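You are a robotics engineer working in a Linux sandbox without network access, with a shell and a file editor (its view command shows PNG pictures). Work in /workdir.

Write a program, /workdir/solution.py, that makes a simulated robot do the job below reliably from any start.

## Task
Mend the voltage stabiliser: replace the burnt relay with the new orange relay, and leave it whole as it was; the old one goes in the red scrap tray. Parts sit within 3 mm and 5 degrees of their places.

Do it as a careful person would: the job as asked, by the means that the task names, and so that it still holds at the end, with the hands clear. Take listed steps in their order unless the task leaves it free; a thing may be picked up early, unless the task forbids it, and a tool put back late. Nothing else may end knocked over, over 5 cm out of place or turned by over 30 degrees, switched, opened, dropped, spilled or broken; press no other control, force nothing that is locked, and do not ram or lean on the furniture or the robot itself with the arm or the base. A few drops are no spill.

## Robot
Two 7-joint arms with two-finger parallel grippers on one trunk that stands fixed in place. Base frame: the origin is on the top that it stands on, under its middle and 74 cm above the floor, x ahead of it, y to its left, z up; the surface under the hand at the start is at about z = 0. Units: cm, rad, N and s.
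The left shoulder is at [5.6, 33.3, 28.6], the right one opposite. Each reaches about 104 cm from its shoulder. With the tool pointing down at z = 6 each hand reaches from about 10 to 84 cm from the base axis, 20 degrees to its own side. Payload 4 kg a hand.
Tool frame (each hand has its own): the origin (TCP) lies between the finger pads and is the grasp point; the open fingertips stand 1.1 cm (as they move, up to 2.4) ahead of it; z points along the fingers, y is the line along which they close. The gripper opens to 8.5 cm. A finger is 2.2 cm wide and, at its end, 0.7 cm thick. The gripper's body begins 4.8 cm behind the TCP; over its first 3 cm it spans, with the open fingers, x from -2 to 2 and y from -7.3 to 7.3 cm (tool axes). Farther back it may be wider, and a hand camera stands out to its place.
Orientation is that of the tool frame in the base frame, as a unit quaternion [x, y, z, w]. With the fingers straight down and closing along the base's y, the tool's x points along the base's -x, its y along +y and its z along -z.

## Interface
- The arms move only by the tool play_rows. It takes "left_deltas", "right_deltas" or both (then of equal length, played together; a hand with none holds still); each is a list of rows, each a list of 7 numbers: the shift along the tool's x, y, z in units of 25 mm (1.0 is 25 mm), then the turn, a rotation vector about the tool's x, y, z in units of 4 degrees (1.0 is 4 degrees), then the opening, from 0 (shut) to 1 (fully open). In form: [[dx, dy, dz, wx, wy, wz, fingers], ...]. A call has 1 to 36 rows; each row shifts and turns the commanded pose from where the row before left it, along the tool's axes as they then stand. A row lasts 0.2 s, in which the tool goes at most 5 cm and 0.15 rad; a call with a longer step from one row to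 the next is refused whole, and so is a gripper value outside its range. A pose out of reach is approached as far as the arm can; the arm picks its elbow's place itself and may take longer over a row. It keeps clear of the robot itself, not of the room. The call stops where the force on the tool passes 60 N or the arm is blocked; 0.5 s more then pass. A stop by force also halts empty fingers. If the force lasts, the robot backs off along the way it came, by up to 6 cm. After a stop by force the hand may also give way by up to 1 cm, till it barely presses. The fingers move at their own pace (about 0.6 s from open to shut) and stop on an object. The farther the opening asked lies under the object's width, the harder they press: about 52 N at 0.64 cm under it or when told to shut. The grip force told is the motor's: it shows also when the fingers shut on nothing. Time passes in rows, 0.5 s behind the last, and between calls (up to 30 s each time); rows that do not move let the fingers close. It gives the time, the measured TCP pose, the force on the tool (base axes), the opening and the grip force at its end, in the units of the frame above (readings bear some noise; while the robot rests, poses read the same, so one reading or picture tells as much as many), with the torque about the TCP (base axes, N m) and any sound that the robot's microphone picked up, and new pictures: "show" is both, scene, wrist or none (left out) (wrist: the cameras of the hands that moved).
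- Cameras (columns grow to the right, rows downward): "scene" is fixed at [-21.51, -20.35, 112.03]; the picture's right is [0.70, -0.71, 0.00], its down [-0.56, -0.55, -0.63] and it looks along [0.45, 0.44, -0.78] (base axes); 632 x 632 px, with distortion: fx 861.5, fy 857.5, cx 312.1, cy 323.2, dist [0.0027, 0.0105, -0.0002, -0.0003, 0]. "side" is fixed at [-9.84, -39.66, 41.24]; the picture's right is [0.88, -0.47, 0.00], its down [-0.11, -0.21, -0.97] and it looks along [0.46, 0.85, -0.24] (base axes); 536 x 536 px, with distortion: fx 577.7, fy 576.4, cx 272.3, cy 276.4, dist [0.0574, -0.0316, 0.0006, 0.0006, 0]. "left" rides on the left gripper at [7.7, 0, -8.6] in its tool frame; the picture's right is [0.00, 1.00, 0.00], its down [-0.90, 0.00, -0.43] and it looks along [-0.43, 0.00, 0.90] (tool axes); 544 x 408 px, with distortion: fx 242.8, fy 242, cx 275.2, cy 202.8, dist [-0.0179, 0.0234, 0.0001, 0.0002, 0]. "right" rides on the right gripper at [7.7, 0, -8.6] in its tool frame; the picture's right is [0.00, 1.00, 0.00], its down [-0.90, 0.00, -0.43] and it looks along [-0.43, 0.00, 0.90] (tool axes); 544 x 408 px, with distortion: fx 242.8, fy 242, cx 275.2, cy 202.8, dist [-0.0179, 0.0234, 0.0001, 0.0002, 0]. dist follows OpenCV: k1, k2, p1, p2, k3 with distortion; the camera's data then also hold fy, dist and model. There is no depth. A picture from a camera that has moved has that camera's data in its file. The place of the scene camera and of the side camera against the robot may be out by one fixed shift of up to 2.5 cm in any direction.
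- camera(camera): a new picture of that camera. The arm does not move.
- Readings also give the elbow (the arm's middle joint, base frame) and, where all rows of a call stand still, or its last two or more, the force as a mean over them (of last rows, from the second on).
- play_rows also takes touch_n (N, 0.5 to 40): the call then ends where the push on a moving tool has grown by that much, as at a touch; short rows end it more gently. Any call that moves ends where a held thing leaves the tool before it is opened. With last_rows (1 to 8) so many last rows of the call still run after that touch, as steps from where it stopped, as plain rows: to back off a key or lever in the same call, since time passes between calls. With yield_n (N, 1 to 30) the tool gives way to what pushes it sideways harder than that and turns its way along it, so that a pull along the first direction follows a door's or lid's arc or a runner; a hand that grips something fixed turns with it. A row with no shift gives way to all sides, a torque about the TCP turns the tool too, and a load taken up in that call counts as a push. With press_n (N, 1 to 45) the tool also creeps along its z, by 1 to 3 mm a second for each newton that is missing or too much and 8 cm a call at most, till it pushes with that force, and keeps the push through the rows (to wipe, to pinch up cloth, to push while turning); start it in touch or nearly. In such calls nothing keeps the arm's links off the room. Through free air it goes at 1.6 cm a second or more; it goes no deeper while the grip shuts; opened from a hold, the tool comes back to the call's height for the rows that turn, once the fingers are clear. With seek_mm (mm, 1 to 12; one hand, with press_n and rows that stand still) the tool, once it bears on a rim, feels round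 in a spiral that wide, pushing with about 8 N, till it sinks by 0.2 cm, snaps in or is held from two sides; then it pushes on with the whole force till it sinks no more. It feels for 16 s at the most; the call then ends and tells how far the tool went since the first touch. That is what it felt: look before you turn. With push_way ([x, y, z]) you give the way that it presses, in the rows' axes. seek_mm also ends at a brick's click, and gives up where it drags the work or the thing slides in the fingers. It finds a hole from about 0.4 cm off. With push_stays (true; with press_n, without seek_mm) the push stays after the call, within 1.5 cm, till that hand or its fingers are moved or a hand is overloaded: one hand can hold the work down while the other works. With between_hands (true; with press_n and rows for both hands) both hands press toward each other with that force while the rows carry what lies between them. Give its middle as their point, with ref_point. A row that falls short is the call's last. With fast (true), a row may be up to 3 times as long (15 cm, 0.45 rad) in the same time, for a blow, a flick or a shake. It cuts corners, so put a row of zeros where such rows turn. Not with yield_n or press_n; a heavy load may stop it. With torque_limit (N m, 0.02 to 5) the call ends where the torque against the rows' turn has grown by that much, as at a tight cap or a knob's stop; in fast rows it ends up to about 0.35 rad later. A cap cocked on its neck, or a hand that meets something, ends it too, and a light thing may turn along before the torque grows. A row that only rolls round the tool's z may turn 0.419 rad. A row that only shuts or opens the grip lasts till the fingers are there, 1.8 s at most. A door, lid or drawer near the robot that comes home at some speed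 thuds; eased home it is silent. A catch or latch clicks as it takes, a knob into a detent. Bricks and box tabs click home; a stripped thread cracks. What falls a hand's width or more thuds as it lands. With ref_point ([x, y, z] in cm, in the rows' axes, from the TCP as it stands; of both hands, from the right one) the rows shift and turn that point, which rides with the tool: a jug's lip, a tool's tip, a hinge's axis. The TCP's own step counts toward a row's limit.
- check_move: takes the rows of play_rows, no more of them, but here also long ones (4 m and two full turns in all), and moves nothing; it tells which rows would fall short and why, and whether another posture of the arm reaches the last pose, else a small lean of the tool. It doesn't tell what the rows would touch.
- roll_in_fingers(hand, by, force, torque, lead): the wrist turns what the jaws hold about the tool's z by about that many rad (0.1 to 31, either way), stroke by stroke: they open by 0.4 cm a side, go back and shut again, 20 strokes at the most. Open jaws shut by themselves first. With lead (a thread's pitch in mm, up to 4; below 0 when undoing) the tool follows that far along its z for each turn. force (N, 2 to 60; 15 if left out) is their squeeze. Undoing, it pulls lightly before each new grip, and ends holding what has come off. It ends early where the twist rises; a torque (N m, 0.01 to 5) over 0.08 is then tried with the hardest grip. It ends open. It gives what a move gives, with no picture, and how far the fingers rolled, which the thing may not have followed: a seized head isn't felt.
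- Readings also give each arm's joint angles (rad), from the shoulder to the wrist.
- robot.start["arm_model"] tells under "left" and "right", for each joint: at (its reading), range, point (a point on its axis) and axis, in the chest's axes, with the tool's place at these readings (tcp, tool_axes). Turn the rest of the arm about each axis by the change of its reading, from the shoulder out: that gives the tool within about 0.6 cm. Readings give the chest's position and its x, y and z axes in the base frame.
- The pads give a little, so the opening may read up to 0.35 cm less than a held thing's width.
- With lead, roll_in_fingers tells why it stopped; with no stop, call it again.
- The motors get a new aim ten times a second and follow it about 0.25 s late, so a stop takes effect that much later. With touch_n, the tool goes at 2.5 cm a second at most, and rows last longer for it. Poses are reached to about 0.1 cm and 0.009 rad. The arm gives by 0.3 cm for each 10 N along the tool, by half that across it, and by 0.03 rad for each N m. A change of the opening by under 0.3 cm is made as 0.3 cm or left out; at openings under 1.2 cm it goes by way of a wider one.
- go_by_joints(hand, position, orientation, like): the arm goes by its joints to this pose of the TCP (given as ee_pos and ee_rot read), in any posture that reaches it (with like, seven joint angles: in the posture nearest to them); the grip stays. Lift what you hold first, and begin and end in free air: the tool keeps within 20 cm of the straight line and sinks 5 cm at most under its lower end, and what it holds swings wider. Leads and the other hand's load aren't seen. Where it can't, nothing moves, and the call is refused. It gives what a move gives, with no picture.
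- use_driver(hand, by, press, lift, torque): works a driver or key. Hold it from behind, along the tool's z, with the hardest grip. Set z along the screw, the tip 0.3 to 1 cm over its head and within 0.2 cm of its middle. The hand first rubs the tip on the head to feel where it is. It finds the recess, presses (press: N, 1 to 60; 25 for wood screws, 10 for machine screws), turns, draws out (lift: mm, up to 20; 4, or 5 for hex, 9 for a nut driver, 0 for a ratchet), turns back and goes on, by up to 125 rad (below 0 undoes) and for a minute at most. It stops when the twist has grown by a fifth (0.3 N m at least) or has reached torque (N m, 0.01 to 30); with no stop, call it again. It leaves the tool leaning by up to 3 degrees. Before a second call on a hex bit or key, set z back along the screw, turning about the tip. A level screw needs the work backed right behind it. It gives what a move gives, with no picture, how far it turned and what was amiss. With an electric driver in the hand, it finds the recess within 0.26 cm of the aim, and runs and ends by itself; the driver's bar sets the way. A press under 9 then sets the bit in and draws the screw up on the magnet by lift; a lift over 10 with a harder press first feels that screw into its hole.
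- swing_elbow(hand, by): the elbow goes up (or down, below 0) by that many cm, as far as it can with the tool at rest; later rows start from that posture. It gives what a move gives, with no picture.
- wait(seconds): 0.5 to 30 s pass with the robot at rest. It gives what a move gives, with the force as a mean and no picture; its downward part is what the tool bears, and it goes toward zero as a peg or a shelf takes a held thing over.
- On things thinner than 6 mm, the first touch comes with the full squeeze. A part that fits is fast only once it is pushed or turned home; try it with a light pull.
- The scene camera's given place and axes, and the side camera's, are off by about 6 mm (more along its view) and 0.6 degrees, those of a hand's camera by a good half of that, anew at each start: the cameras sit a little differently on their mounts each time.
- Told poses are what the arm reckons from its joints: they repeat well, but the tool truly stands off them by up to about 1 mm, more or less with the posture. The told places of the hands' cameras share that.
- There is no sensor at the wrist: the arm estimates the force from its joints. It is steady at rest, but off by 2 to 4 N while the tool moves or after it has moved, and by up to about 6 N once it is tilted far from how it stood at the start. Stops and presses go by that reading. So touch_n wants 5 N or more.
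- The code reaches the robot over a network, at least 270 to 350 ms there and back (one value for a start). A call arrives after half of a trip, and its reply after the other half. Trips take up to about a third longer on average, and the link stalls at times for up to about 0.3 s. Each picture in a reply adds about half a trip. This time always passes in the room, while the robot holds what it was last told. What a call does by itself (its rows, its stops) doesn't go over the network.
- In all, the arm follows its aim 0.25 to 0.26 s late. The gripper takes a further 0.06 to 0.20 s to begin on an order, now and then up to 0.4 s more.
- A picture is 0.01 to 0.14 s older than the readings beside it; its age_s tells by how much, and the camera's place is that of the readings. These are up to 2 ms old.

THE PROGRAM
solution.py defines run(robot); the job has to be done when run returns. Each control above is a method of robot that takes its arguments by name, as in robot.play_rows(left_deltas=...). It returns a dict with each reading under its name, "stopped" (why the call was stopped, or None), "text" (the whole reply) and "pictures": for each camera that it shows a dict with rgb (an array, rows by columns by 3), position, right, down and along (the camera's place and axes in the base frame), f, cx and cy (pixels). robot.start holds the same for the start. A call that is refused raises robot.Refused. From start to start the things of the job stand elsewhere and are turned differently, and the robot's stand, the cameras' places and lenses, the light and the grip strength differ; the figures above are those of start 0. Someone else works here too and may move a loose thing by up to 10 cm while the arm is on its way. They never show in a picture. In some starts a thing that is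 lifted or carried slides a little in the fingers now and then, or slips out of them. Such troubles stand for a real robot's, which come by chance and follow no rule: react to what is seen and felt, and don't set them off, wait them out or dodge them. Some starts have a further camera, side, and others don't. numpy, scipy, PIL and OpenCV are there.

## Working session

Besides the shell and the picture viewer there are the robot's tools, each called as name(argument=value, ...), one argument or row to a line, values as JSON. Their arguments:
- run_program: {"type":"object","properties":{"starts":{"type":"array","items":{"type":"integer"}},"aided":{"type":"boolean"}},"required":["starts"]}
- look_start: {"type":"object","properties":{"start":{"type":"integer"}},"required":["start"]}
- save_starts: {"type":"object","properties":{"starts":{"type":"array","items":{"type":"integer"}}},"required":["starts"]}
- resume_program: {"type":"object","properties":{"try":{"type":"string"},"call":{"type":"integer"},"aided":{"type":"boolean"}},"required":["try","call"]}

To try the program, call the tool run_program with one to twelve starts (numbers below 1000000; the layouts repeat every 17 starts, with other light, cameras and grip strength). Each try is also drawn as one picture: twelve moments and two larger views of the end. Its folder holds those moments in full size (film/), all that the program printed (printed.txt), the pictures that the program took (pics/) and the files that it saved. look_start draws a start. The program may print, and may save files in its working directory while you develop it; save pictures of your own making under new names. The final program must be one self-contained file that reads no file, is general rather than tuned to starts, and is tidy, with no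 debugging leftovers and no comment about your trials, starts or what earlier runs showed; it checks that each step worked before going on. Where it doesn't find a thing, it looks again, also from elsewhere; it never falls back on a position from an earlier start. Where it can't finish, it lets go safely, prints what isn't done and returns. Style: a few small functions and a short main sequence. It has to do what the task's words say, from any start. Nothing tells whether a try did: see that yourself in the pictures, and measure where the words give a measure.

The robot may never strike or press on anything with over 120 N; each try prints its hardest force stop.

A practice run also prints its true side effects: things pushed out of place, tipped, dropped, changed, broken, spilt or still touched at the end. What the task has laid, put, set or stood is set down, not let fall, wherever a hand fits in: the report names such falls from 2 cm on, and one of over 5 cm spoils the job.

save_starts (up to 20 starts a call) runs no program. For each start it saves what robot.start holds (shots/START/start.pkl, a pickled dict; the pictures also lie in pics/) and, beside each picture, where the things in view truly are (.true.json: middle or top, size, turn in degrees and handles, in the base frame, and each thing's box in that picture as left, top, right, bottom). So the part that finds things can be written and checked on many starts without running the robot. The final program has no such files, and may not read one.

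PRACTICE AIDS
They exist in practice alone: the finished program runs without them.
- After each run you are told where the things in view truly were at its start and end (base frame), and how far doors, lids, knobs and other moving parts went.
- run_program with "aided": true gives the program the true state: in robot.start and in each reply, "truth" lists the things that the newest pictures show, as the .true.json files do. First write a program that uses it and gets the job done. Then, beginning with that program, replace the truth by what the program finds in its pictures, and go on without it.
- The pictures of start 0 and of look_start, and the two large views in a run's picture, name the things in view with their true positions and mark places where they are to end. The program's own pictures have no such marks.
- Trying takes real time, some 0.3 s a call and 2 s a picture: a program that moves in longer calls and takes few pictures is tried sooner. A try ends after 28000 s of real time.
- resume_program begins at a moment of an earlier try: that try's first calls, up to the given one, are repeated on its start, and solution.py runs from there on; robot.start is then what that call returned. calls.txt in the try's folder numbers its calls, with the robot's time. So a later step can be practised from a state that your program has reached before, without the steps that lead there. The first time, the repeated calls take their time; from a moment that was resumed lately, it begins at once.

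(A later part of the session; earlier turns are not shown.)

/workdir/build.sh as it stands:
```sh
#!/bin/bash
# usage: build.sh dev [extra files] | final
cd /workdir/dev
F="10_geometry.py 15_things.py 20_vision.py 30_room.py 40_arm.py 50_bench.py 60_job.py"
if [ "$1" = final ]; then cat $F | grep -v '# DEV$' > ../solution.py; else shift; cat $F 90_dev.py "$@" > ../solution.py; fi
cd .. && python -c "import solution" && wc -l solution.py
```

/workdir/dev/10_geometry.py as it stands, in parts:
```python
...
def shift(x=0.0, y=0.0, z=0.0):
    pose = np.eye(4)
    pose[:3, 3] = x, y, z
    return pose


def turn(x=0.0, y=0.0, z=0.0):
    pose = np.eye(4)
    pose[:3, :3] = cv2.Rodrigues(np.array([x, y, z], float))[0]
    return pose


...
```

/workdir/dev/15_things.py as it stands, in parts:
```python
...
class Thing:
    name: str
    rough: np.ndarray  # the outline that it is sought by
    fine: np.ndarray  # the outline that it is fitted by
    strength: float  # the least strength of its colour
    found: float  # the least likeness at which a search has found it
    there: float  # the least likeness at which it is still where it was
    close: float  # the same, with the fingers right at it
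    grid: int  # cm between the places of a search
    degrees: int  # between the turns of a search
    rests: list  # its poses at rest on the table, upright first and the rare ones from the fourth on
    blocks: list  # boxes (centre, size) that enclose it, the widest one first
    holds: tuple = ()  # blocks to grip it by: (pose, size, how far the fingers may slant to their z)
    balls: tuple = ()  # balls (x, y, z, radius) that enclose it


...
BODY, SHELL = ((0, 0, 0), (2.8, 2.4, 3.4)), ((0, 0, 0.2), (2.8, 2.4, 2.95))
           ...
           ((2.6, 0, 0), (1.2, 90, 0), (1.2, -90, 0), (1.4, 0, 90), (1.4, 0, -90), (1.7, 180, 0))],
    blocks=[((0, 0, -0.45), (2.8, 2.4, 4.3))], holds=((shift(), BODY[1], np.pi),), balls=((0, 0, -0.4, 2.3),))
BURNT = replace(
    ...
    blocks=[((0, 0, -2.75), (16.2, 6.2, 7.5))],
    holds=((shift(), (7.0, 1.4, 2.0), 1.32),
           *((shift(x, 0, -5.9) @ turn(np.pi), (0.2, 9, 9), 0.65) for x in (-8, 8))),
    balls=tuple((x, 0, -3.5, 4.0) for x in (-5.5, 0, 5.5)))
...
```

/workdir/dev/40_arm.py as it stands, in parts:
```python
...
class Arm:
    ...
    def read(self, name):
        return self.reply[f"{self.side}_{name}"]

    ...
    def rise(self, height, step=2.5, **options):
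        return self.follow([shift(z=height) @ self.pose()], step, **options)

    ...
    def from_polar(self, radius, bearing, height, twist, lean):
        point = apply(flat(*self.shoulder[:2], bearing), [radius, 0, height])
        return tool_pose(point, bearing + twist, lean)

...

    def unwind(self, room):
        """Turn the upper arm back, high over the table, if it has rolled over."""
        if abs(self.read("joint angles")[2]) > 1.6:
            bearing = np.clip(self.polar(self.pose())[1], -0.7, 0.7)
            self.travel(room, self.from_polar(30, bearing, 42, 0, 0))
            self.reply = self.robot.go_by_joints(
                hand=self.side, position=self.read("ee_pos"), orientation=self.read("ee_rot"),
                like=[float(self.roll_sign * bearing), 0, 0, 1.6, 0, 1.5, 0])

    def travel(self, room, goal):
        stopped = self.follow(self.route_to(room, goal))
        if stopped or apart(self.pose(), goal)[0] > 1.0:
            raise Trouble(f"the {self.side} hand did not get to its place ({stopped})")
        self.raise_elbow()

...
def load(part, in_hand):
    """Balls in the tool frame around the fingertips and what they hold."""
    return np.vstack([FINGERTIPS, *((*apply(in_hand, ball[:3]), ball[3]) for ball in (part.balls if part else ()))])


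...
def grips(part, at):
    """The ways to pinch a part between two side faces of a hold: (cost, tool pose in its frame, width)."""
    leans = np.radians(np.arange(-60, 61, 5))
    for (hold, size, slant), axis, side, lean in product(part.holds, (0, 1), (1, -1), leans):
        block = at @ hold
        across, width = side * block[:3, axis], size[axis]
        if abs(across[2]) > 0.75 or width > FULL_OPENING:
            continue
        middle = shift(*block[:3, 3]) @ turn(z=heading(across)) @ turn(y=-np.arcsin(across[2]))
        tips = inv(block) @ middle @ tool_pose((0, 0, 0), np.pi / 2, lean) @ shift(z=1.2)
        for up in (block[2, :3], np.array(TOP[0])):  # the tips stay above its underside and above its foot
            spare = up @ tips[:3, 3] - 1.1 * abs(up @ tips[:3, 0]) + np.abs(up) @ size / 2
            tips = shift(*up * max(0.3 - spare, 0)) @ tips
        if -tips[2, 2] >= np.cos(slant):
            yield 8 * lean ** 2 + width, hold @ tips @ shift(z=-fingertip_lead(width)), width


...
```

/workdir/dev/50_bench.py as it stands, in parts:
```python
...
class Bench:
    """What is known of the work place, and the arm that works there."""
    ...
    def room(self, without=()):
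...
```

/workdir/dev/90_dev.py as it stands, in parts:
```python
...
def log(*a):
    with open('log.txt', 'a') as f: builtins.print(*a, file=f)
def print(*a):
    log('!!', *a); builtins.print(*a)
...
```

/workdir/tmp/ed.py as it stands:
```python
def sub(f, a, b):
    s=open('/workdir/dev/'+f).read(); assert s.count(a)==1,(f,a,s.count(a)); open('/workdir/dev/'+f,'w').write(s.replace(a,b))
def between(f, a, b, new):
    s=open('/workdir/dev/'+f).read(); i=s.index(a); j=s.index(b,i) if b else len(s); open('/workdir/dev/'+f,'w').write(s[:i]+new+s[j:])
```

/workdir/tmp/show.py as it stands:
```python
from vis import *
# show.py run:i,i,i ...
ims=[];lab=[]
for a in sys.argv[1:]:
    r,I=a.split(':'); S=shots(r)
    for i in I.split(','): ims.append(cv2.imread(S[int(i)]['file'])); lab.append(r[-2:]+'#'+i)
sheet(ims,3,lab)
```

```bash
cd /workdir && awk '$1>228 && $1<266 || $1>290 && $1<345' runs/042_start53/joints.txt | cut -c1-90 | awk '{k=$3$4$5$6$7$8$9$10; if(k!=p)print; p=k}'; grep -n "go_by\|swing" runs/042_start53/calls.txt | cut -c1-100; cd tmp; python show.py 042_start54:36,37,50
```

```text
231.5 19 [20.49 -0.69 16.63 -1.   -0.26] [-0.12  0.54 -1.47  2.28 -2.48 -1.19  3.05]  
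234.8 19 [20.47 -0.69 10.76 -0.99 -0.26] [ 0.04  0.73 -1.34  2.37 -2.25 -1.12  2.78]  
236.8 20 [20.5  -0.69 10.8  -0.99 -0.26] [ 0.04  0.73 -1.34  2.37 -2.25 -1.12  2.78]  
239.4 20 [20.57 -0.69 13.02 -0.99 -0.26] [-0.02  0.73 -1.47  2.34 -2.3  -1.22  2.8 ] pop 
240.6 20 [20.49 -0.69 16.82 -0.98 -0.26] [-0.1   0.78 -1.68  2.28 -2.37 -1.4   2.78]  
244.8 20 [23.53  0.29 10.04 -1.34 -0.26] [-0.9   1.09 -1.63  2.36 -2.05 -1.52  2.8 ]  
250.0 21 [23.7   0.29  7.48 -1.34 -0.27] [-0.86  1.12 -1.53  2.38 -1.97 -1.47  2.76]  
255.5 21 [23.73  0.29  4.25 -1.34 -0.26] [-0.83  1.19 -1.44  2.42 -1.86 -1.44  2.69]  stop
258.8 21 [23.71  0.29 10.26 -1.34 -0.26] [-0.9   1.05 -1.6   2.36 -2.06 -1.48  2.81]  
260.2 21 [23.72  0.29 10.26 -1.34 -0.26] [-0.9   1.05 -1.6   2.36 -2.06 -1.48  2.81]  
292.4 22 [30.06  0.3  42.    0.   -0.  ] [-1.59  0.37 -1.81  1.5  -2.78 -1.72  2.67]  
295.7 22 [30.07  0.3  42.    0.   -0.  ] [-1.8   0.1  -1.6   1.5  -3.05 -1.65  3.05]  
301.2 22 [29.94  0.3  42.01  0.   -0.  ] [-1.67  0.29 -1.76  1.5  -2.86 -1.69  2.79]  
304.5 22 [29.95  0.3  42.01  0.   -0.  ] [-1.8   0.14 -1.66  1.5  -3.   -1.66  2.99]  
310.0 22 [30.03  0.29 42.02  0.    0.  ] [-1.64  0.33 -1.8   1.51 -2.81 -1.7   2.72]  
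332.8 22 [43.46 -0.73  9.59 -0.32 -0.27] [ 0.55  0.76 -0.39  1.57  0.35  1.15 -0.02]  
335.7 23 [43.48 -0.74  9.57 -0.32 -0.27] [ 0.55  0.76 -0.39  1.57  0.35  1.15 -0.02]  
338.9 23 [43.56 -0.74  3.78 -0.31 -0.26] [ 0.56  0.86 -0.38  1.6   0.39  1.02 -0.05]  
340.9 24 [43.57 -0.74  3.82 -0.31 -0.26] [ 0.56  0.86 -0.38  1.6   0.39  1.02 -0.05]  
343.6 24 [43.57 -0.74  6.05 -0.31 -0.26] [ 0.55  0.82 -0.39  1.59  0.38  1.07 -0.04]  
344.8 24 [43.62 -0.74  9.89 -0.31 -0.26] [ 0.54  0.76 -0.41  1.56  0.35  1.15 -0.02]  
42:42 164.3 s swing_elbow
70:70 223.0 s swing_elbow
74:74 229.2 s swing_elbow
84:84 247.3 s swing_elbow
93:93 268.2 s swing_elbow
98:98 276.8 s swing_elbow
103:103 285.5 s swing_elbow
108:108 294.3 s swing_elbow
113:113 303.1 s swing_elbow
118:118 311.6 s swing_elbow
119:119 326.6 s go_by_joints
```

View /workdir/tmp/m.png

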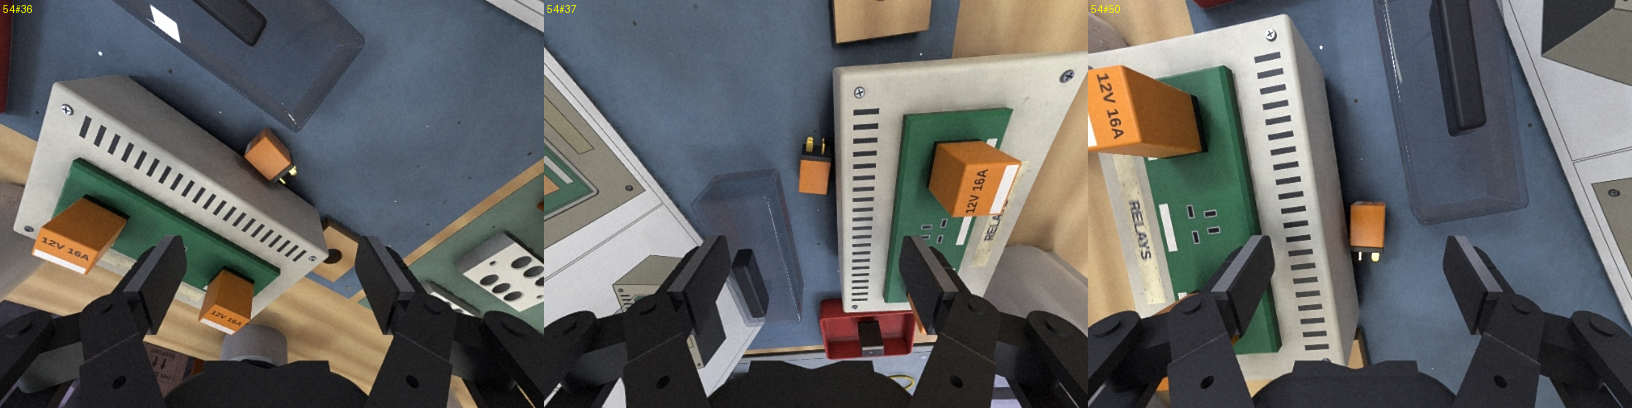

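```bash
cd /workdir && awk '{gsub(/[][]/," "); if ($13<0 && !d) {print p; print; d=1}; p=$0}' runs/042_start53/joints.txt | cut -c1-100; for r in runs/0{39,41,42}_*; do awk -v r=$r '{gsub(/[][]/," "); if ($13<0) n++} END{if(n) print r, n}' $r/joints.txt; done; PYTHONPATH=tmp python - <<'E'
from ed import *
f='40_arm.py'
between(f,"    def unwind(","    def travel(",'''    def unwind(self, room):
        """If the upper arm or the wrist has rolled over, turn it back, high up and with both nearly straight."""
        joints, bearing = self.read("joint angles"), -0.6 * self.outward
        if abs(joints[2]) > 1.6 or joints[5] < 0:
            self.travel(room, self.from_polar(54, bearing, 42, 0, 0.9))
            with suppress(self.robot.Refused):
                self.reply = self.robot.go_by_joints(
                    hand=self.side, position=self.read("ee_pos"), orientation=self.read("ee_rot"),
                    like=[float(self.roll_sign * bearing), 0, 0, 1.9, 0, 0.35, 0])
            log('   unwound', np.array(joints), np.array(self.read("joint angles")))  # DEV

''')
sub(f,"for (hold, size, slant), axis, side, lean in","for (hold, size, slant, cost), axis, side, lean in")
sub(f,"yield 8 * lean ** 2 + width, hold","yield cost + 8 * lean ** 2 + width, hold")
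f='15_things.py'
sub(f,"(pose, size, how far the fingers may slant to their z)","(pose, size, how far the fingers may slant to their z, cost)")
sub(f,"""    blocks=[((0, 0, -0.45), (2.8, 2.4, 4.3))], holds=((shift(), BODY[1], np.pi),), balls=((0, 0, -0.4, 2.3),))""","""    blocks=[((0, 0, -0.45), (2.8, 2.4, 4.3))], balls=((0, 0, -0.4, 2.3),),
    holds=((shift(), BODY[1], np.pi, 0), (shift(z=-0.45) @ turn(y=np.pi / 2), (4.3, 2.4, 2.8), np.pi, 50)))""")
sub(f,"(7.0, 1.4, 2.0), 1.32),","(7.0, 1.4, 2.0), 1.32, 0),")
sub(f,"(0.2, 9, 9), 0.65)","(0.2, 9, 9), 0.65, 10)")
E
cat > dev/x_t.py <<'E'


import pickle
def run(robot):
    robot.start.setdefault('arm_model', pickle.load(open('/workdir/shots/5/start.pkl', 'rb'))['arm_model']) if 'arm_model' not in robot.start else 0
    bench = Bench(robot); arm = bench.idle_arm
    bench.heights[:] = 0
    arm.rise(25)
    print(arm.read('joint angles')); arm.unwind(bench.room()); print(arm.read('joint angles'))
E
./build.sh dev x_t.py; sed -n 88,92p runs/042_start53/calls.txt | cut -c1-80
```

```text
151.8 13  32.82 -0.04  8.89 -2.05 -0.61    0.6   0.54 -0.01  2.36  1.17  0.67  0.4    
162.8 13  42.61 -0.77  9.35  1.29  0.96    1.73  0.92  0.53  1.93 -2.43 -0.83  0.69   
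runs/042_start53 53
1178 solution.py
88 256.9 s play_rows
89 258.8 s play_rows
90 260.2 s play_rows
91 260.6 s camera
92 266.1 s play_rows
```

resume_program(
  try="042_start53",
  call=90,
)

```text
start 53: the program ran to its end; ended at 279 s after 4 calls; force stops 0; side effects: none; picture: runs/043_start53/film.png
truly, at the start (base frame, cm): voltage stabiliser middle [21.8, 20.2, 3.9], turned -96.0 degrees; orange relay middle [22.4, 25.2, 9.1], turned 84.0 degrees; orange relay middle [21.2, 15.3, 9.1], turned 84.0 degrees; orange relay middle [39.3, 32.8, 1.2], turned -31.0 degrees; clear cover middle [21.8, 20.2, 10.8], turned -96.0 degrees; burnt relay middle [21.8, 20.2, 9.1], turned 84.0 degrees; red scrap tray top [28.3, 40.0, 0.4], turned 90.0 degrees; relay block middle [26.8, 4.0, 0.8], turned -90.0 degrees; orange pack cover middle [46.3, -15.5, 6.6], turned -90.0 degrees; leaflet middle [58.4, 20.1, 13.3], turned -98.0 degrees; cell holder middle [36.3, -15.5, 0.9], turned -90.0 degrees; cell holder middle [26.8, -15.5, 0.9], turned -90.0 degrees; yellow banana plug middle [40.7, 58.2, 0.6], turned 90.0 degrees; red scrap tray middle [28.3, 40.0, 1.5], turned -90.0 degrees; yellow banana plug middle [40.7, 63.4, 0.6], turned 90.0 degrees; yellow banana lead middle [28.5, 60.8, 0.3]
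truly, at the end (base frame, cm): voltage stabiliser middle [21.8, 20.2, 3.9], turned -96.0 degrees; orange relay middle [22.4, 25.2, 9.1], turned 84.0 degrees; orange relay middle [21.2, 15.3, 9.1], turned 84.0 degrees; orange relay middle [38.0, 3.9, 2.2], turned 120.0 degrees; clear cover middle [39.9, 19.9, 3.8], turned -120.0 degrees; burnt relay middle [28.5, 40.1, 2.6], turned 120.0 degrees; red scrap tray top [28.3, 40.0, 0.4], turned 90.0 degrees; teal cell middle [31.6, -45.8, 3.8], turned -60.0 degrees; teal cell middle [27.0, -45.8, 3.8], turned 160.0 degrees; teal cell middle [31.6, -50.0, 3.8], turned 80.0 degrees; teal cell middle [27.0, -50.0, 3.8], turned 90.0 degrees; teal cell middle [31.6, -54.2, 3.8], turned 10.0 degrees; blue spacer middle [37.3, -32.5, 1.5], turned 90.0 degrees; cell block middle [29.3, -50.0, 1.2], turned -90.0 degrees; fuse block middle [39.8, -38.7, 0.7], turned -90.0 degrees; green contact board middle [41.0, -50.0, 2.1], turned -90.0 degrees
[-1.061, 0.833, -2.162, 1.847, -2.478, -2.049, 3.063]
[0.38, 0.0, -0.213, 1.878, -0.009, 0.36, 0.012]
```

```bash
cd /workdir && ls && cat build.sh && wc -l dev/* && cat dev/10_geometry.py dev/15_things.py
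```

```text
build.sh
dev
mont.py
old
pics
pr.sh
runs
shots
solution.py
start0
tmp
#!/bin/bash
# usage: build.sh dev [extra files] | final
cd /workdir/dev
F="10_geometry.py 15_things.py 20_vision.py 30_room.py 40_arm.py 50_bench.py 60_job.py"
if [ "$1" = final ]; then cat $F | grep -v '# DEV$' > ../solution.py; else shift; cat $F 90_dev.py "$@" > ../solution.py; fi
cd .. && python -c "import solution" && wc -l solution.py
    4 dev/05_log.py
  108 dev/10_geometry.py
   98 dev/15_things.py
  164 dev/20_vision.py
   56 dev/30_room.py
  271 dev/40_arm.py
  198 dev/50_bench.py
  221 dev/60_job.py
   53 dev/90_dev.py
   44 dev/base0.py
   20 dev/kin0.py
   27 dev/x_drop.py
   25 dev/x_side.py
    9 dev/x_t.py
 1298 total
"""Replace the burnt relay of the voltage stabiliser.

Lengths are in cm and angles in rad; a pose is a 4 x 4 matrix in the base frame.
"""
from contextlib import suppress
from dataclasses import dataclass, replace
from itertools import cycle, product

import cv2
import numpy as np
from numpy.linalg import inv, norm
from scipy import ndimage
from scipy.optimize import least_squares
from scipy.spatial.transform import Rotation


class Trouble(Exception):
    """A step did not work out."""


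class Lost(Trouble):
    """A thing has to be found again; near is the pose about which to look first, if there is one."""

    def __init__(self, thing, near, why):
        super().__init__(f"the {thing.name} {why}")
        self.thing, self.near = thing, near


# ---------------------------------------------------------------- geometry

def shift(x=0.0, y=0.0, z=0.0):
    pose = np.eye(4)
    pose[:3, 3] = x, y, z
    return pose


def turn(x=0.0, y=0.0, z=0.0):
    pose = np.eye(4)
    pose[:3, :3] = cv2.Rodrigues(np.array([x, y, z], float))[0]
    return pose


def flat(x, y, yaw, z=0.0):
    return shift(x, y, z) @ turn(z=yaw)


def apply(pose, points):
    return np.asarray(points) @ pose[:3, :3].T + pose[:3, 3]


def unit(vectors):
    return vectors / (norm(vectors, axis=-1, keepdims=True) + 1e-9)


def heading(vector):
    return np.arctan2(vector[1], vector[0])


def wrap(angle):
    return (angle + np.pi) % (2 * np.pi) - np.pi


def apart(poses, pose):
    """Distance and angle from one pose, or each of many, to another."""
    cosine = (np.sum(poses[..., :3, :3] * pose[:3, :3], axis=(-2, -1)) - 1) / 2
    return norm(poses[..., :3, 3] - pose[:3, 3], axis=-1), np.arccos(np.clip(cosine, -1, 1))


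def spun(poses, degrees):
    """The poses turned about the vertical, in steps of so many degrees."""
    return np.array([turn(z=yaw) @ pose for pose in poses for yaw in np.radians(np.arange(0, 360, degrees))])


def spun_in_place(pose, degrees):
    return shift(*pose[:3, 3]) @ spun([shift(*-pose[:3, 3]) @ pose], degrees)


def placed(poses, places):
    """Each of the poses shifted to each of the places."""
    moved = np.tile(poses, (len(places), 1, 1))
    moved[:, :3, 3] += np.repeat(places, len(poses), axis=0)
    return moved


def around(point, radius, step):
    """A level grid of places about a point."""
    line = np.arange(-radius, radius + step / 2, step)
    return np.array([(x, y, 0) for x, y in product(line, line)]) + point


def tool_pose(point, yaw, lean):
    """Fingers down and the camera towards yaw; a positive lean swings the fingertips that way."""
    return shift(*point) @ turn(z=yaw) @ turn(x=np.pi) @ turn(y=lean)


def yaw_and_lean(tool):
    return heading(tool[:3, 1]) + np.pi / 2, np.arctan2(tool[2, 0], -tool[2, 2])


def fingertip_lead(opening):
    """How far the fingertips, which swing on links, stand ahead of the TCP."""
    return np.sqrt(5.7 ** 2 - (opening / 2 - 0.5) ** 2) - 3.28


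def beyond(value, limit):
    return np.maximum(value - limit, 0.0) ** 2


# ---------------------------------------------------------------- the things

# Weights on red, green, blue and their spread that are higher on a thing than around it.
ORANGE, GOLD, RED = (1.0, -0.8, -0.6, 0), (0.3, 0.4, -0.9, 0), (0.5, -1.5, 0.5, 0)
GREEN, PALE, WHITE = (-1.0, 0.6, -0.2, 0), (-0.3, 0.5, 0.6, 0), (-1.0, 0.8, 0.6, 0)
DARK, BLACK = (0, -0.5, -0.6, 0), (-0.25, -0.2, -0.2, 0)
GREY, SMOKY = (-0.15, -0.15, -0.15, -0.7), (-0.4, -0.4, -0.4, -0.6)
TOP, BOTTOM, SIDES = [(0, 0, 1)], [(0, 0, -1)], [(1, 0, 0), (-1, 0, 0), (0, 1, 0), (0, -1, 0)]
SAMPLE = [("point", "d", 3), ("along", "d", 3), ("front", "d", 3), ("side", "d", 3), ("colour", "d", 4)]


def box(centre, size, colour, spacing, faces=TOP + BOTTOM + SIDES):
    """Samples along the edges that can outline the coloured faces of a box.

    A sample holds its point, the way along the edge, the normal of a coloured face, that of the face
    beside it if that is coloured too, and the colour.
    """
    samples = []
    for front, out in product(faces, TOP + BOTTOM + SIDES):
        along = np.cross(front, out)
        length = np.abs(along) @ size
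        count = round(length / spacing)
        for i in range(count):
            point = centre + np.add(front, out) * size / 2 + along * length * ((i + 0.5) / count - 0.5)
            samples.append((point, along, front, out if out in faces else (0, 0, 0), colour))
    return np.array(samples, SAMPLE)


@dataclass(eq=False)
class Thing:
    name: str
    rough: np.ndarray  # the outline that it is sought by
    fine: np.ndarray  # the outline that it is fitted by
    strength: float  # the least strength of its colour
    found: float  # the least likeness at which a search has found it
    there: float  # the least likeness at which it is still where it was
    close: float  # the same, with the fingers right at it
    grid: int  # cm between the places of a search
    degrees: int  # between the turns of a search
    rests: list  # its poses at rest on the table, upright first and the rare ones from the fourth on
    blocks: list  # boxes (centre, size) that enclose it, the widest one first
    holds: tuple = ()  # blocks to grip it by: (pose, size, how far the fingers may slant to their z, cost)
    balls: tuple = ()  # balls (x, y, z, radius) that enclose it


# The stabiliser's frame lies on the table: x along the row of relays, y towards their stripes.
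CASE, BOARD = ((0, 0, 3.5), (19.85, 12.35, 7.0)), ((0, 0, 7.4), (15.4, 5.4, 0.8))
SOCKETS = np.array([(x, 0, 9.5) for x in (-5, 0, 5)])
COVER_SEAT = shift(z=13.5)
BODY, SHELL = ((0, 0, 0), (2.8, 2.4, 3.4)), ((0, 0, 0.2), (2.8, 2.4, 2.95))
PINS = [box((x, 0.5, -2.25), (0.5, 0.1, 0.7), GOLD, 0.25, SIDES[2:]) for x in (-0.7, 0.7)]
HANDLE, HOOD = ((0, 0, 0.25), (6.75, 1.3, 1.4)), ((0, 0, -3.75), (16.2, 6.2, 5.5))
WALLS, TRAY_FLOOR = ((0, 0, 1.5), (9.8, 11.8, 2.8)), 0.4

STABILISER = Thing(
    "stabiliser",
    rough=np.hstack([box(*CASE, PALE, 2.0, TOP), box(*BOARD, GREEN, 2.0, TOP + SIDES),
                     *(box(socket + SHELL[0], SHELL[1], ORANGE, 0.8, TOP + SIDES) for socket in SOCKETS)]),
    fine=np.hstack([box(*CASE, PALE, 0.6, TOP), box(*BOARD, GREEN, 0.6, TOP + SIDES),
                    *(box((0.8 * vent, -4.8, 7), (0.3, 1.4, 0), DARK, 0.58, TOP) for vent in range(-10, 11))]),
    strength=-1.0, found=0.6, there=0.6, close=0.3, grid=2, degrees=10, rests=[shift()],
    blocks=[CASE, (SOCKETS[1], (12.8, 2.4, 3.4))])
TRAY = Thing(
    "scrap tray", rough=box(*WALLS, RED, 2.0), fine=box(*WALLS, RED, 0.8),
    strength=-0.2, found=0.55, there=0.62, close=0.3, grid=2, degrees=15, rests=[shift()],
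    blocks=[((0, 0, 0.2), (9.8, 11.8, 0.4)), *(((x, 0, 1.5), (0.2, 11.8, 3)) for x in (-4.8, 4.8)),
            *(((0, y, 1.5), (9.8, 0.2, 3)) for y in (-5.8, 5.8))])
NEW = Thing(
    "new relay", rough=box(*SHELL, ORANGE, 1.0, TOP + SIDES),
    fine=np.hstack([box(*SHELL, ORANGE, 0.4, TOP + SIDES), box((0, 0.8, 1.7), (2.5, 0.55, 0), WHITE, 0.4, TOP),
                    box((0, 0, -1.5), (2.8, 2.4, 0.4), BLACK, 0.4, BOTTOM + SIDES), *PINS]),
    strength=0.3, found=0.43, there=0.33, close=0.25, grid=1, degrees=45,
    rests=[shift(z=z) @ turn(*np.radians(tilt)) for z, *tilt in
           ((2.6, 0, 0), (1.2, 90, 0), (1.2, -90, 0), (1.4, 0, 90), (1.4, 0, -90), (1.7, 180, 0))],
    blocks=[((0, 0, -0.45), (2.8, 2.4, 4.3))], balls=((0, 0, -0.4, 2.3),),
    holds=((shift(), BODY[1], np.pi, 0), (shift(z=-0.45) @ turn(y=np.pi / 2), (4.3, 2.4, 2.8), np.pi, 50)))
BURNT = replace(
    NEW, name="burnt relay", rough=box(*BODY, GREY, 1.0), fine=np.hstack([box(*BODY, GREY, 0.25), *PINS]),
    strength=-0.55, found=0.5, there=0.45, close=0.05)
COVER = Thing(
    "cover", rough=np.hstack([box(*HANDLE, SMOKY, 0.8), box(*HOOD, SMOKY, 2.5)]),
    fine=np.hstack([box(*HANDLE, SMOKY, 0.4), box(*HOOD, SMOKY, 0.8)]),
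    strength=-1.02, found=0.6, there=0.37, close=0.15, grid=1, degrees=20,
    rests=[shift(z=z) @ turn(np.radians(tilt)) for z, tilt in ((6.5, 0), (3.1, 90), (1.25, 138.5))],
    blocks=[((0, 0, -2.75), (16.2, 6.2, 7.5))],
    holds=((shift(), (7.0, 1.4, 2.0), 1.32, 0),
           *((shift(x, 0, -5.9) @ turn(np.pi), (0.2, 9, 9), 0.65, 10) for x in (-8, 8))),
    balls=tuple((x, 0, -3.5, 4.0) for x in (-5.5, 0, 5.5)))


def hidden_by_case(case, eyes, points):
    """Whether the lines of sight to points lower than the stabiliser's top pass through that top."""
    eyes, points, (length, width, height) = apply(inv(case), eyes), apply(inv(case), points), CASE[1]
    share = (eyes[..., 2:] - height) / (eyes[..., 2:] - points[..., 2:])
    crossing = np.abs(eyes + share * (points - eyes))[..., :2]
    return (points[..., 2] < height - 0.5) & (crossing < (length / 2 + 0.4, width / 2 + 0.4)).all(axis=-1)
```

```bash
cd /workdir && cat dev/20_vision.py dev/30_room.py
```

```text
# ---------------------------------------------------------------- seeing

# How far a fit tends to shift and turn a thing, by the base's axes, and the camera on its mount.
ON_ITS_LEVEL, ANYHOW = (2, 2, 0, 0, 0, 0.3), (2, 2, 1, 0.2, 0.2, 0.3)
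WITH_MOUNT = (*ON_ITS_LEVEL, 0.35, 0.35, 0.35, 0.007, 0.007, 0.007)


class View:
    """A picture from a hand's camera, blank where the fingers are. Known holds the poses of things."""

    def __init__(self, arm, picture, known):
        self.arm, self.known, self.told = arm, known, np.eye(4)
        self.told[:3] = np.transpose([picture[key] for key in ("right", "down", "along", "position")])
        self.lens = np.array([[picture["f"], 0, picture["cx"]],
                              [0, picture.get("fy", picture["f"]), picture["cy"]], [0, 0, 1]])
        rgb = cv2.undistort(np.float32(picture["rgb"]), self.lens, np.float64(picture.get("dist", [0] * 5)))
        self.rgb = cv2.GaussianBlur(rgb, (0, 0), 0.7)
        gap, tip = arm.read("opening") / 2 - 0.25, fingertip_lead(arm.read("opening")) + 0.4
        half = np.array([(-1.0, gap * 0.7, -4.0), (-1.2, gap, -2.0), (-1.2, gap, tip), (1.5, gap, tip),
                         (1.5, gap + 1.7, tip), (1.8, gap + 2.3, -2.2), (1.8, 12.0, -4.0), (-4.0, 12.0, -6.0)])
        hand = self.pixels(apply(self.seen(arm.pose()), np.vstack([half, half[::-1] * (1, -1, 1)])))
        hidden = cv2.fillPoly(np.uint8(cv2.erode(rgb.max(axis=2), np.ones((7, 7))) == 0), [np.int32(hand)], 1)
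        self.colours = np.dstack([self.rgb, np.ptp(self.rgb, axis=2)])
        self.colours[hidden > 0] = np.nan

    def seen(self, pose, mount_error=None):
        """A pose, or many, in the camera's frame."""
        error = self.arm.mount_error if mount_error is None else mount_error
        return inv(self.told @ shift(*error[:3]) @ turn(*error[3:])) @ pose

    def pixels(self, points):
        return points[..., :2] / np.maximum(points[..., 2:], 0.1) * self.lens.diagonal()[:2] + self.lens[:2, 2]

    def sample(self, image, points):
        """The values of an image of this view at rows of points in the camera's frame."""
        pixels, values = np.float32(self.pixels(points)), np.zeros(points.shape[:2] + image.shape[2:], "f")
        for rows in (slice(i, i + 30000) for i in range(0, len(pixels), 30000)):
            values[rows] = cv2.remap(image, pixels[rows], None, cv2.INTER_LINEAR, borderValue=(np.nan,) * 4)
        return values

    def strength(self, points, colour):
        """How strongly a colour shows at points in the base frame."""
        colours = self.sample(self.colours, apply(self.seen(np.eye(4)), points[:, None]))[:, 0]
        return colours @ colour / (colours[:, :3].mean(axis=1) + 25)

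    def table(self):
        """An image that is 1 on plain wood or mat, -1 at edges within those colours, and 0 elsewhere."""
        rgb = cv2.GaussianBlur(self.rgb, (0, 0), 1.0) + 5
        white = rgb[rgb.min(axis=2) >= np.percentile(rgb.min(axis=2), 92)].mean(axis=0)
        tone = np.log(rgb / white)
        red, green, blue = np.moveaxis(tone, -1, 0)
        wood = (np.abs(green - blue - 0.38) < 0.23) & (np.abs(red - green - 0.24) < 0.16)
        mat = (np.abs(green - red - 0.25) < 0.17) & (green - blue < 0.2)
        seen = (green > -1.5) & np.isfinite(self.colours[..., 0])
        patches = ndimage.label(ndimage.binary_opening((wood | mat) & seen, np.ones((3, 3))))[0]
        large = (patches > 0) & (np.bincount(patches.ravel())[patches] > 0.025 * patches.size)
        edge = norm(cv2.morphologyEx(tone, cv2.MORPH_GRADIENT, np.ones((5, 5))), axis=2) > 0.35
        return np.float32(large * np.where(edge, -1, 1))

    def profiles(self, shape, poses, offsets):
        """Colour strength across the outlines of a shape, from inside out, at each of the poses.

        Also gives the pose and the sample of the shape that each profile belongs to.
        """
        seen = self.seen(poses)
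        eyes = -np.einsum("nij,ni->nj", seen[:, :3, :3], seen[:, :3, 3])
        along, front, side = (eyes @ shape[way].T - (shape["point"] * shape[way]).sum(axis=1)
                              for way in ("along", "front", "side"))
        pose, sample = np.nonzero((front > 0) & (side <= 0) & (np.abs(along) < 0.9 * norm(eyes, axis=1)[:, None]))
        points = np.einsum("nij,nj->ni", seen[pose, :3, :3], shape["point"][sample]) + seen[pose, :3, 3]
        across = unit(np.cross(points, np.einsum("nij,nj->ni", seen[pose, :3, :3], shape["along"][sample])))
        colours = self.sample(self.colours, points[:, None] + offsets[:, None] * across[:, None])
        if STABILISER in self.known:
            colours[hidden_by_case(self.seen(self.known[STABILISER]), (0, 0, 0), points)] = np.nan
        strength = np.einsum("nkc,nc->nk", colours, shape["colour"][sample])
        return strength / (colours[..., :3].mean(axis=(1, 2)) + 25)[:, None], pose, sample, points, across

    def edges(self, shape, pose, reach):
        """For outline points: the normals of the planes through the camera and the edges near them."""
        offsets = np.linspace(-reach, reach, 25)
        strength, _, sample, points, across = self.profiles(shape, pose[None], offsets)
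        drop = np.nan_to_num(strength[:, :-4] - strength[:, 4:])
        peak = drop.argmax(axis=1)[:, None]
        top = drop.max(axis=1, keepdims=True)
        share = np.maximum(drop - 0.6 * top, 0) * (np.abs(np.arange(21) - peak) <= 4) + 1e-9
        offset = share @ offsets[2:-2] / share.sum(axis=1)
        normals = unit(across - points * (offset / norm(points, axis=1) ** 2)[:, None])
        weight = np.clip(top / 0.08 - 0.25, 0, 1) * (peak % 20 > 0)
        return shape["point"][sample], normals * weight


def likeness(views, shape, poses, reach, hidden=0.0):
    """For each pose, the share of the shape's outline that shows as it should in the best two views.

    Hidden tells how much a stretch of the outline counts that cannot be seen.
    """
    scores = []
    for view in views:
        strength, pose = view.profiles(shape, poses, reach * np.array([-1, -0.5, 0.5, 1]))[:2]
        votes = np.nan_to_num(np.tanh((strength - strength[:, ::-1])[:, :2] / 0.1).mean(axis=1), nan=hidden)
        scores.append(np.bincount(pose, votes, len(poses)) / (np.bincount(pose, None, len(poses)) + 1e-9))
    return np.sort(scores, axis=0)[-2:].mean(axis=0)


def shows(views, thing, pose, reach, least):
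    """Whether what can be seen of a thing's outline has at least that likeness."""
    return likeness(views, thing.fine, pose[None], reach, least - 0.03)[0] >= least


def refine(views, shape, pose, play, reaches):
    """Fit a pose to the edges. What has no play is held fixed."""
    arm, mount_error = views[0].arm, views[0].arm.mount_error
    play = np.pad(play, (0, 12 - len(play)))
    change = np.zeros(np.count_nonzero(play))

    def unpack(change):
        values = np.diag(play)[:, play > 0] @ change
        moved = shift(*pose[:3, 3] + values[:3]) @ turn(*values[3:6]) @ shift(*-pose[:3, 3]) @ pose
        return moved, mount_error + values[6:]

    def misfit(change):
        moved, error = unpack(change)
        gaps = [(unit(apply(view.seen(moved, error), points)) * normals).sum(axis=1) * view.lens[0, 0]
                for view, (points, normals) in zip(views, found)]
        return np.concatenate([*gaps, *[change / 3] * 9])

    for reach in reaches:
        found = [view.edges(shape, unpack(change)[0], reach) for view in views]
        change = least_squares(misfit, change, loss="cauchy", f_scale=0.7, xtol=1e-3, ftol=1e-4).x
        arm.mount_error = unpack(change)[1]
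    return unpack(change)[0]


def match(views, thing, pose, play=ON_ITS_LEVEL):
    """Fit a thing from a pose near its own. Gives the likeness and the pose."""
    pose = refine(views, thing.rough, pose, play, (0.4 + 0.4 * thing.grid, 0.6))
    pose = refine(views, thing.fine, pose, play, (0.4, 0.4))
    return likeness(views, thing.fine, pose[None], 0.2)[0], pose


def find(views, thing, poses, tries, play=ON_ITS_LEVEL):
    """Try a thing at each of the poses, and match it from the best few."""
    reach = 0.4 + 0.4 * thing.grid
    scores, fits = np.zeros(len(poses)), []
    for i in range(0, len(poses), 2000):
        scores[i:i + 2000] = likeness(views, thing.rough, poses[i:i + 2000], reach)
    while len(fits) < tries and (scores > 0).any():
        fits.append(match(views, thing, poses[scores.argmax()], play))
        distance, angle = apart(poses, poses[scores.argmax()])
        scores[(distance < 2 * reach) & (angle < 0.4)] = 0
    return fits


def best(fits):
    return max(fits, key=lambda fit: fit[0], default=(0.0, None))


def coloured(views, thing, rest, places):
    """Those places at which some view has the main colour of a thing that rests there."""
    colour, middle = thing.rough["colour"][0], thing.blocks[0][0] if thing is not COVER else HANDLE[0]
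    return places[np.any([view.strength(places + apply(rest, middle), colour) > thing.strength
                          for view in views], axis=0)]


# ---------------------------------------------------------------- free space

CELLS = np.stack(np.meshgrid(np.arange(-20.0, 80), np.arange(-80.0, 81), 0.0, indexing="ij"), axis=-1)[:, :, 0]
LEVELS = np.arange(28.0)
STEEPEST, TALLEST = 8.0, 0.1  # limits to an unknown thing's height, per cm from its edge and per cell of its area


class Room:
    """For each 1 cm cell: how high things may stand there, and whether it is bare table."""

    def __init__(self, heights, bare, blocks):
        patches = ndimage.label(heights > 0)[0]
        slopes, areas = ndimage.distance_transform_edt(heights > 0), np.bincount(patches.ravel())[patches]
        self.heights, self.bare = np.min([heights, STEEPEST * slopes, TALLEST * areas], axis=0) - 1, bare.copy()
        for pose, size in blocks:
            inside, top = footprint(pose, size, 0.5), pose[2, 3] + np.abs(pose[2, :3]) @ size / 2
            self.heights[inside], self.bare[inside] = np.maximum(self.heights[inside], round(top)), False
        free = (np.arange(50) > self.heights[..., None]) | (self.heights[..., None] < 1)
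        self.distances = ndimage.distance_transform_edt(free)

    def crowding(self, poses, balls):
        """A cost for each pose at which the balls come near something that stands on the table."""
        index = np.moveaxis(ball_places(poses, balls) - CELLS[0, 0], -1, 0)
        gaps = ndimage.map_coordinates(self.distances, index, order=1, mode="nearest") - balls[:, 3]
        return (2 * beyond(2.3, gaps) + 20 * beyond(0.8, gaps)).sum(axis=1)

    def spots(self, part, rest):
        """Poses on the bare table ahead for a part in that resting pose, with a cost for tight ones."""
        space = ndimage.distance_transform_edt(self.bare & (CELLS[..., 0] > 4))
        poses = placed(spun([rest], 15), CELLS[::2, ::2][space[::2, ::2] > 3])
        balls = np.array(part.balls)
        index = np.moveaxis(ball_places(poses, balls) - CELLS[0, 0], -1, 0)[:2]
        spare = (ndimage.map_coordinates(space, index, order=1) - balls[:, 3]).min(axis=1)
        return poses[spare > -0.7], (0.3 * beyond(3.0, spare) + 20 * beyond(0.7, spare))[spare > -0.7]


def ball_places(poses, balls):
    return np.einsum("nij,kj->nki", poses[:, :3, :3], balls[:, :3]) + poses[:, None, :3, 3]


def footprint(pose, size, margin):
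    """The cells under a box about pose that rests on one of its faces."""
    local = apply(inv(pose), CELLS + (0, 0, pose[2, 3]))
    return (np.abs(local) <= np.divide(size, 2) + margin).all(axis=-1)


def map_table(views):
    """Heights and bare cells of the table: space is free along each line of sight that ends on it."""
    voxels = CELLS.reshape(-1, 1, 3) + LEVELS[:, None] * (0, 0, 1)
    votes = np.nan_to_num([view.sample(view.table(), apply(view.seen(np.eye(4)), voxels)) for view in views])
    heights = np.where((np.abs(votes) > 0.5).any(axis=0), LEVELS, LEVELS[-1]).min(axis=1).reshape(CELLS.shape[:2])
    patches = ndimage.label(heights == 0)[0]
    table = patches == np.bincount(patches[patches > 0], minlength=2).argmax()
    return heights, table & (votes[..., 0].sum(axis=0) > 0.5).reshape(table.shape)
```

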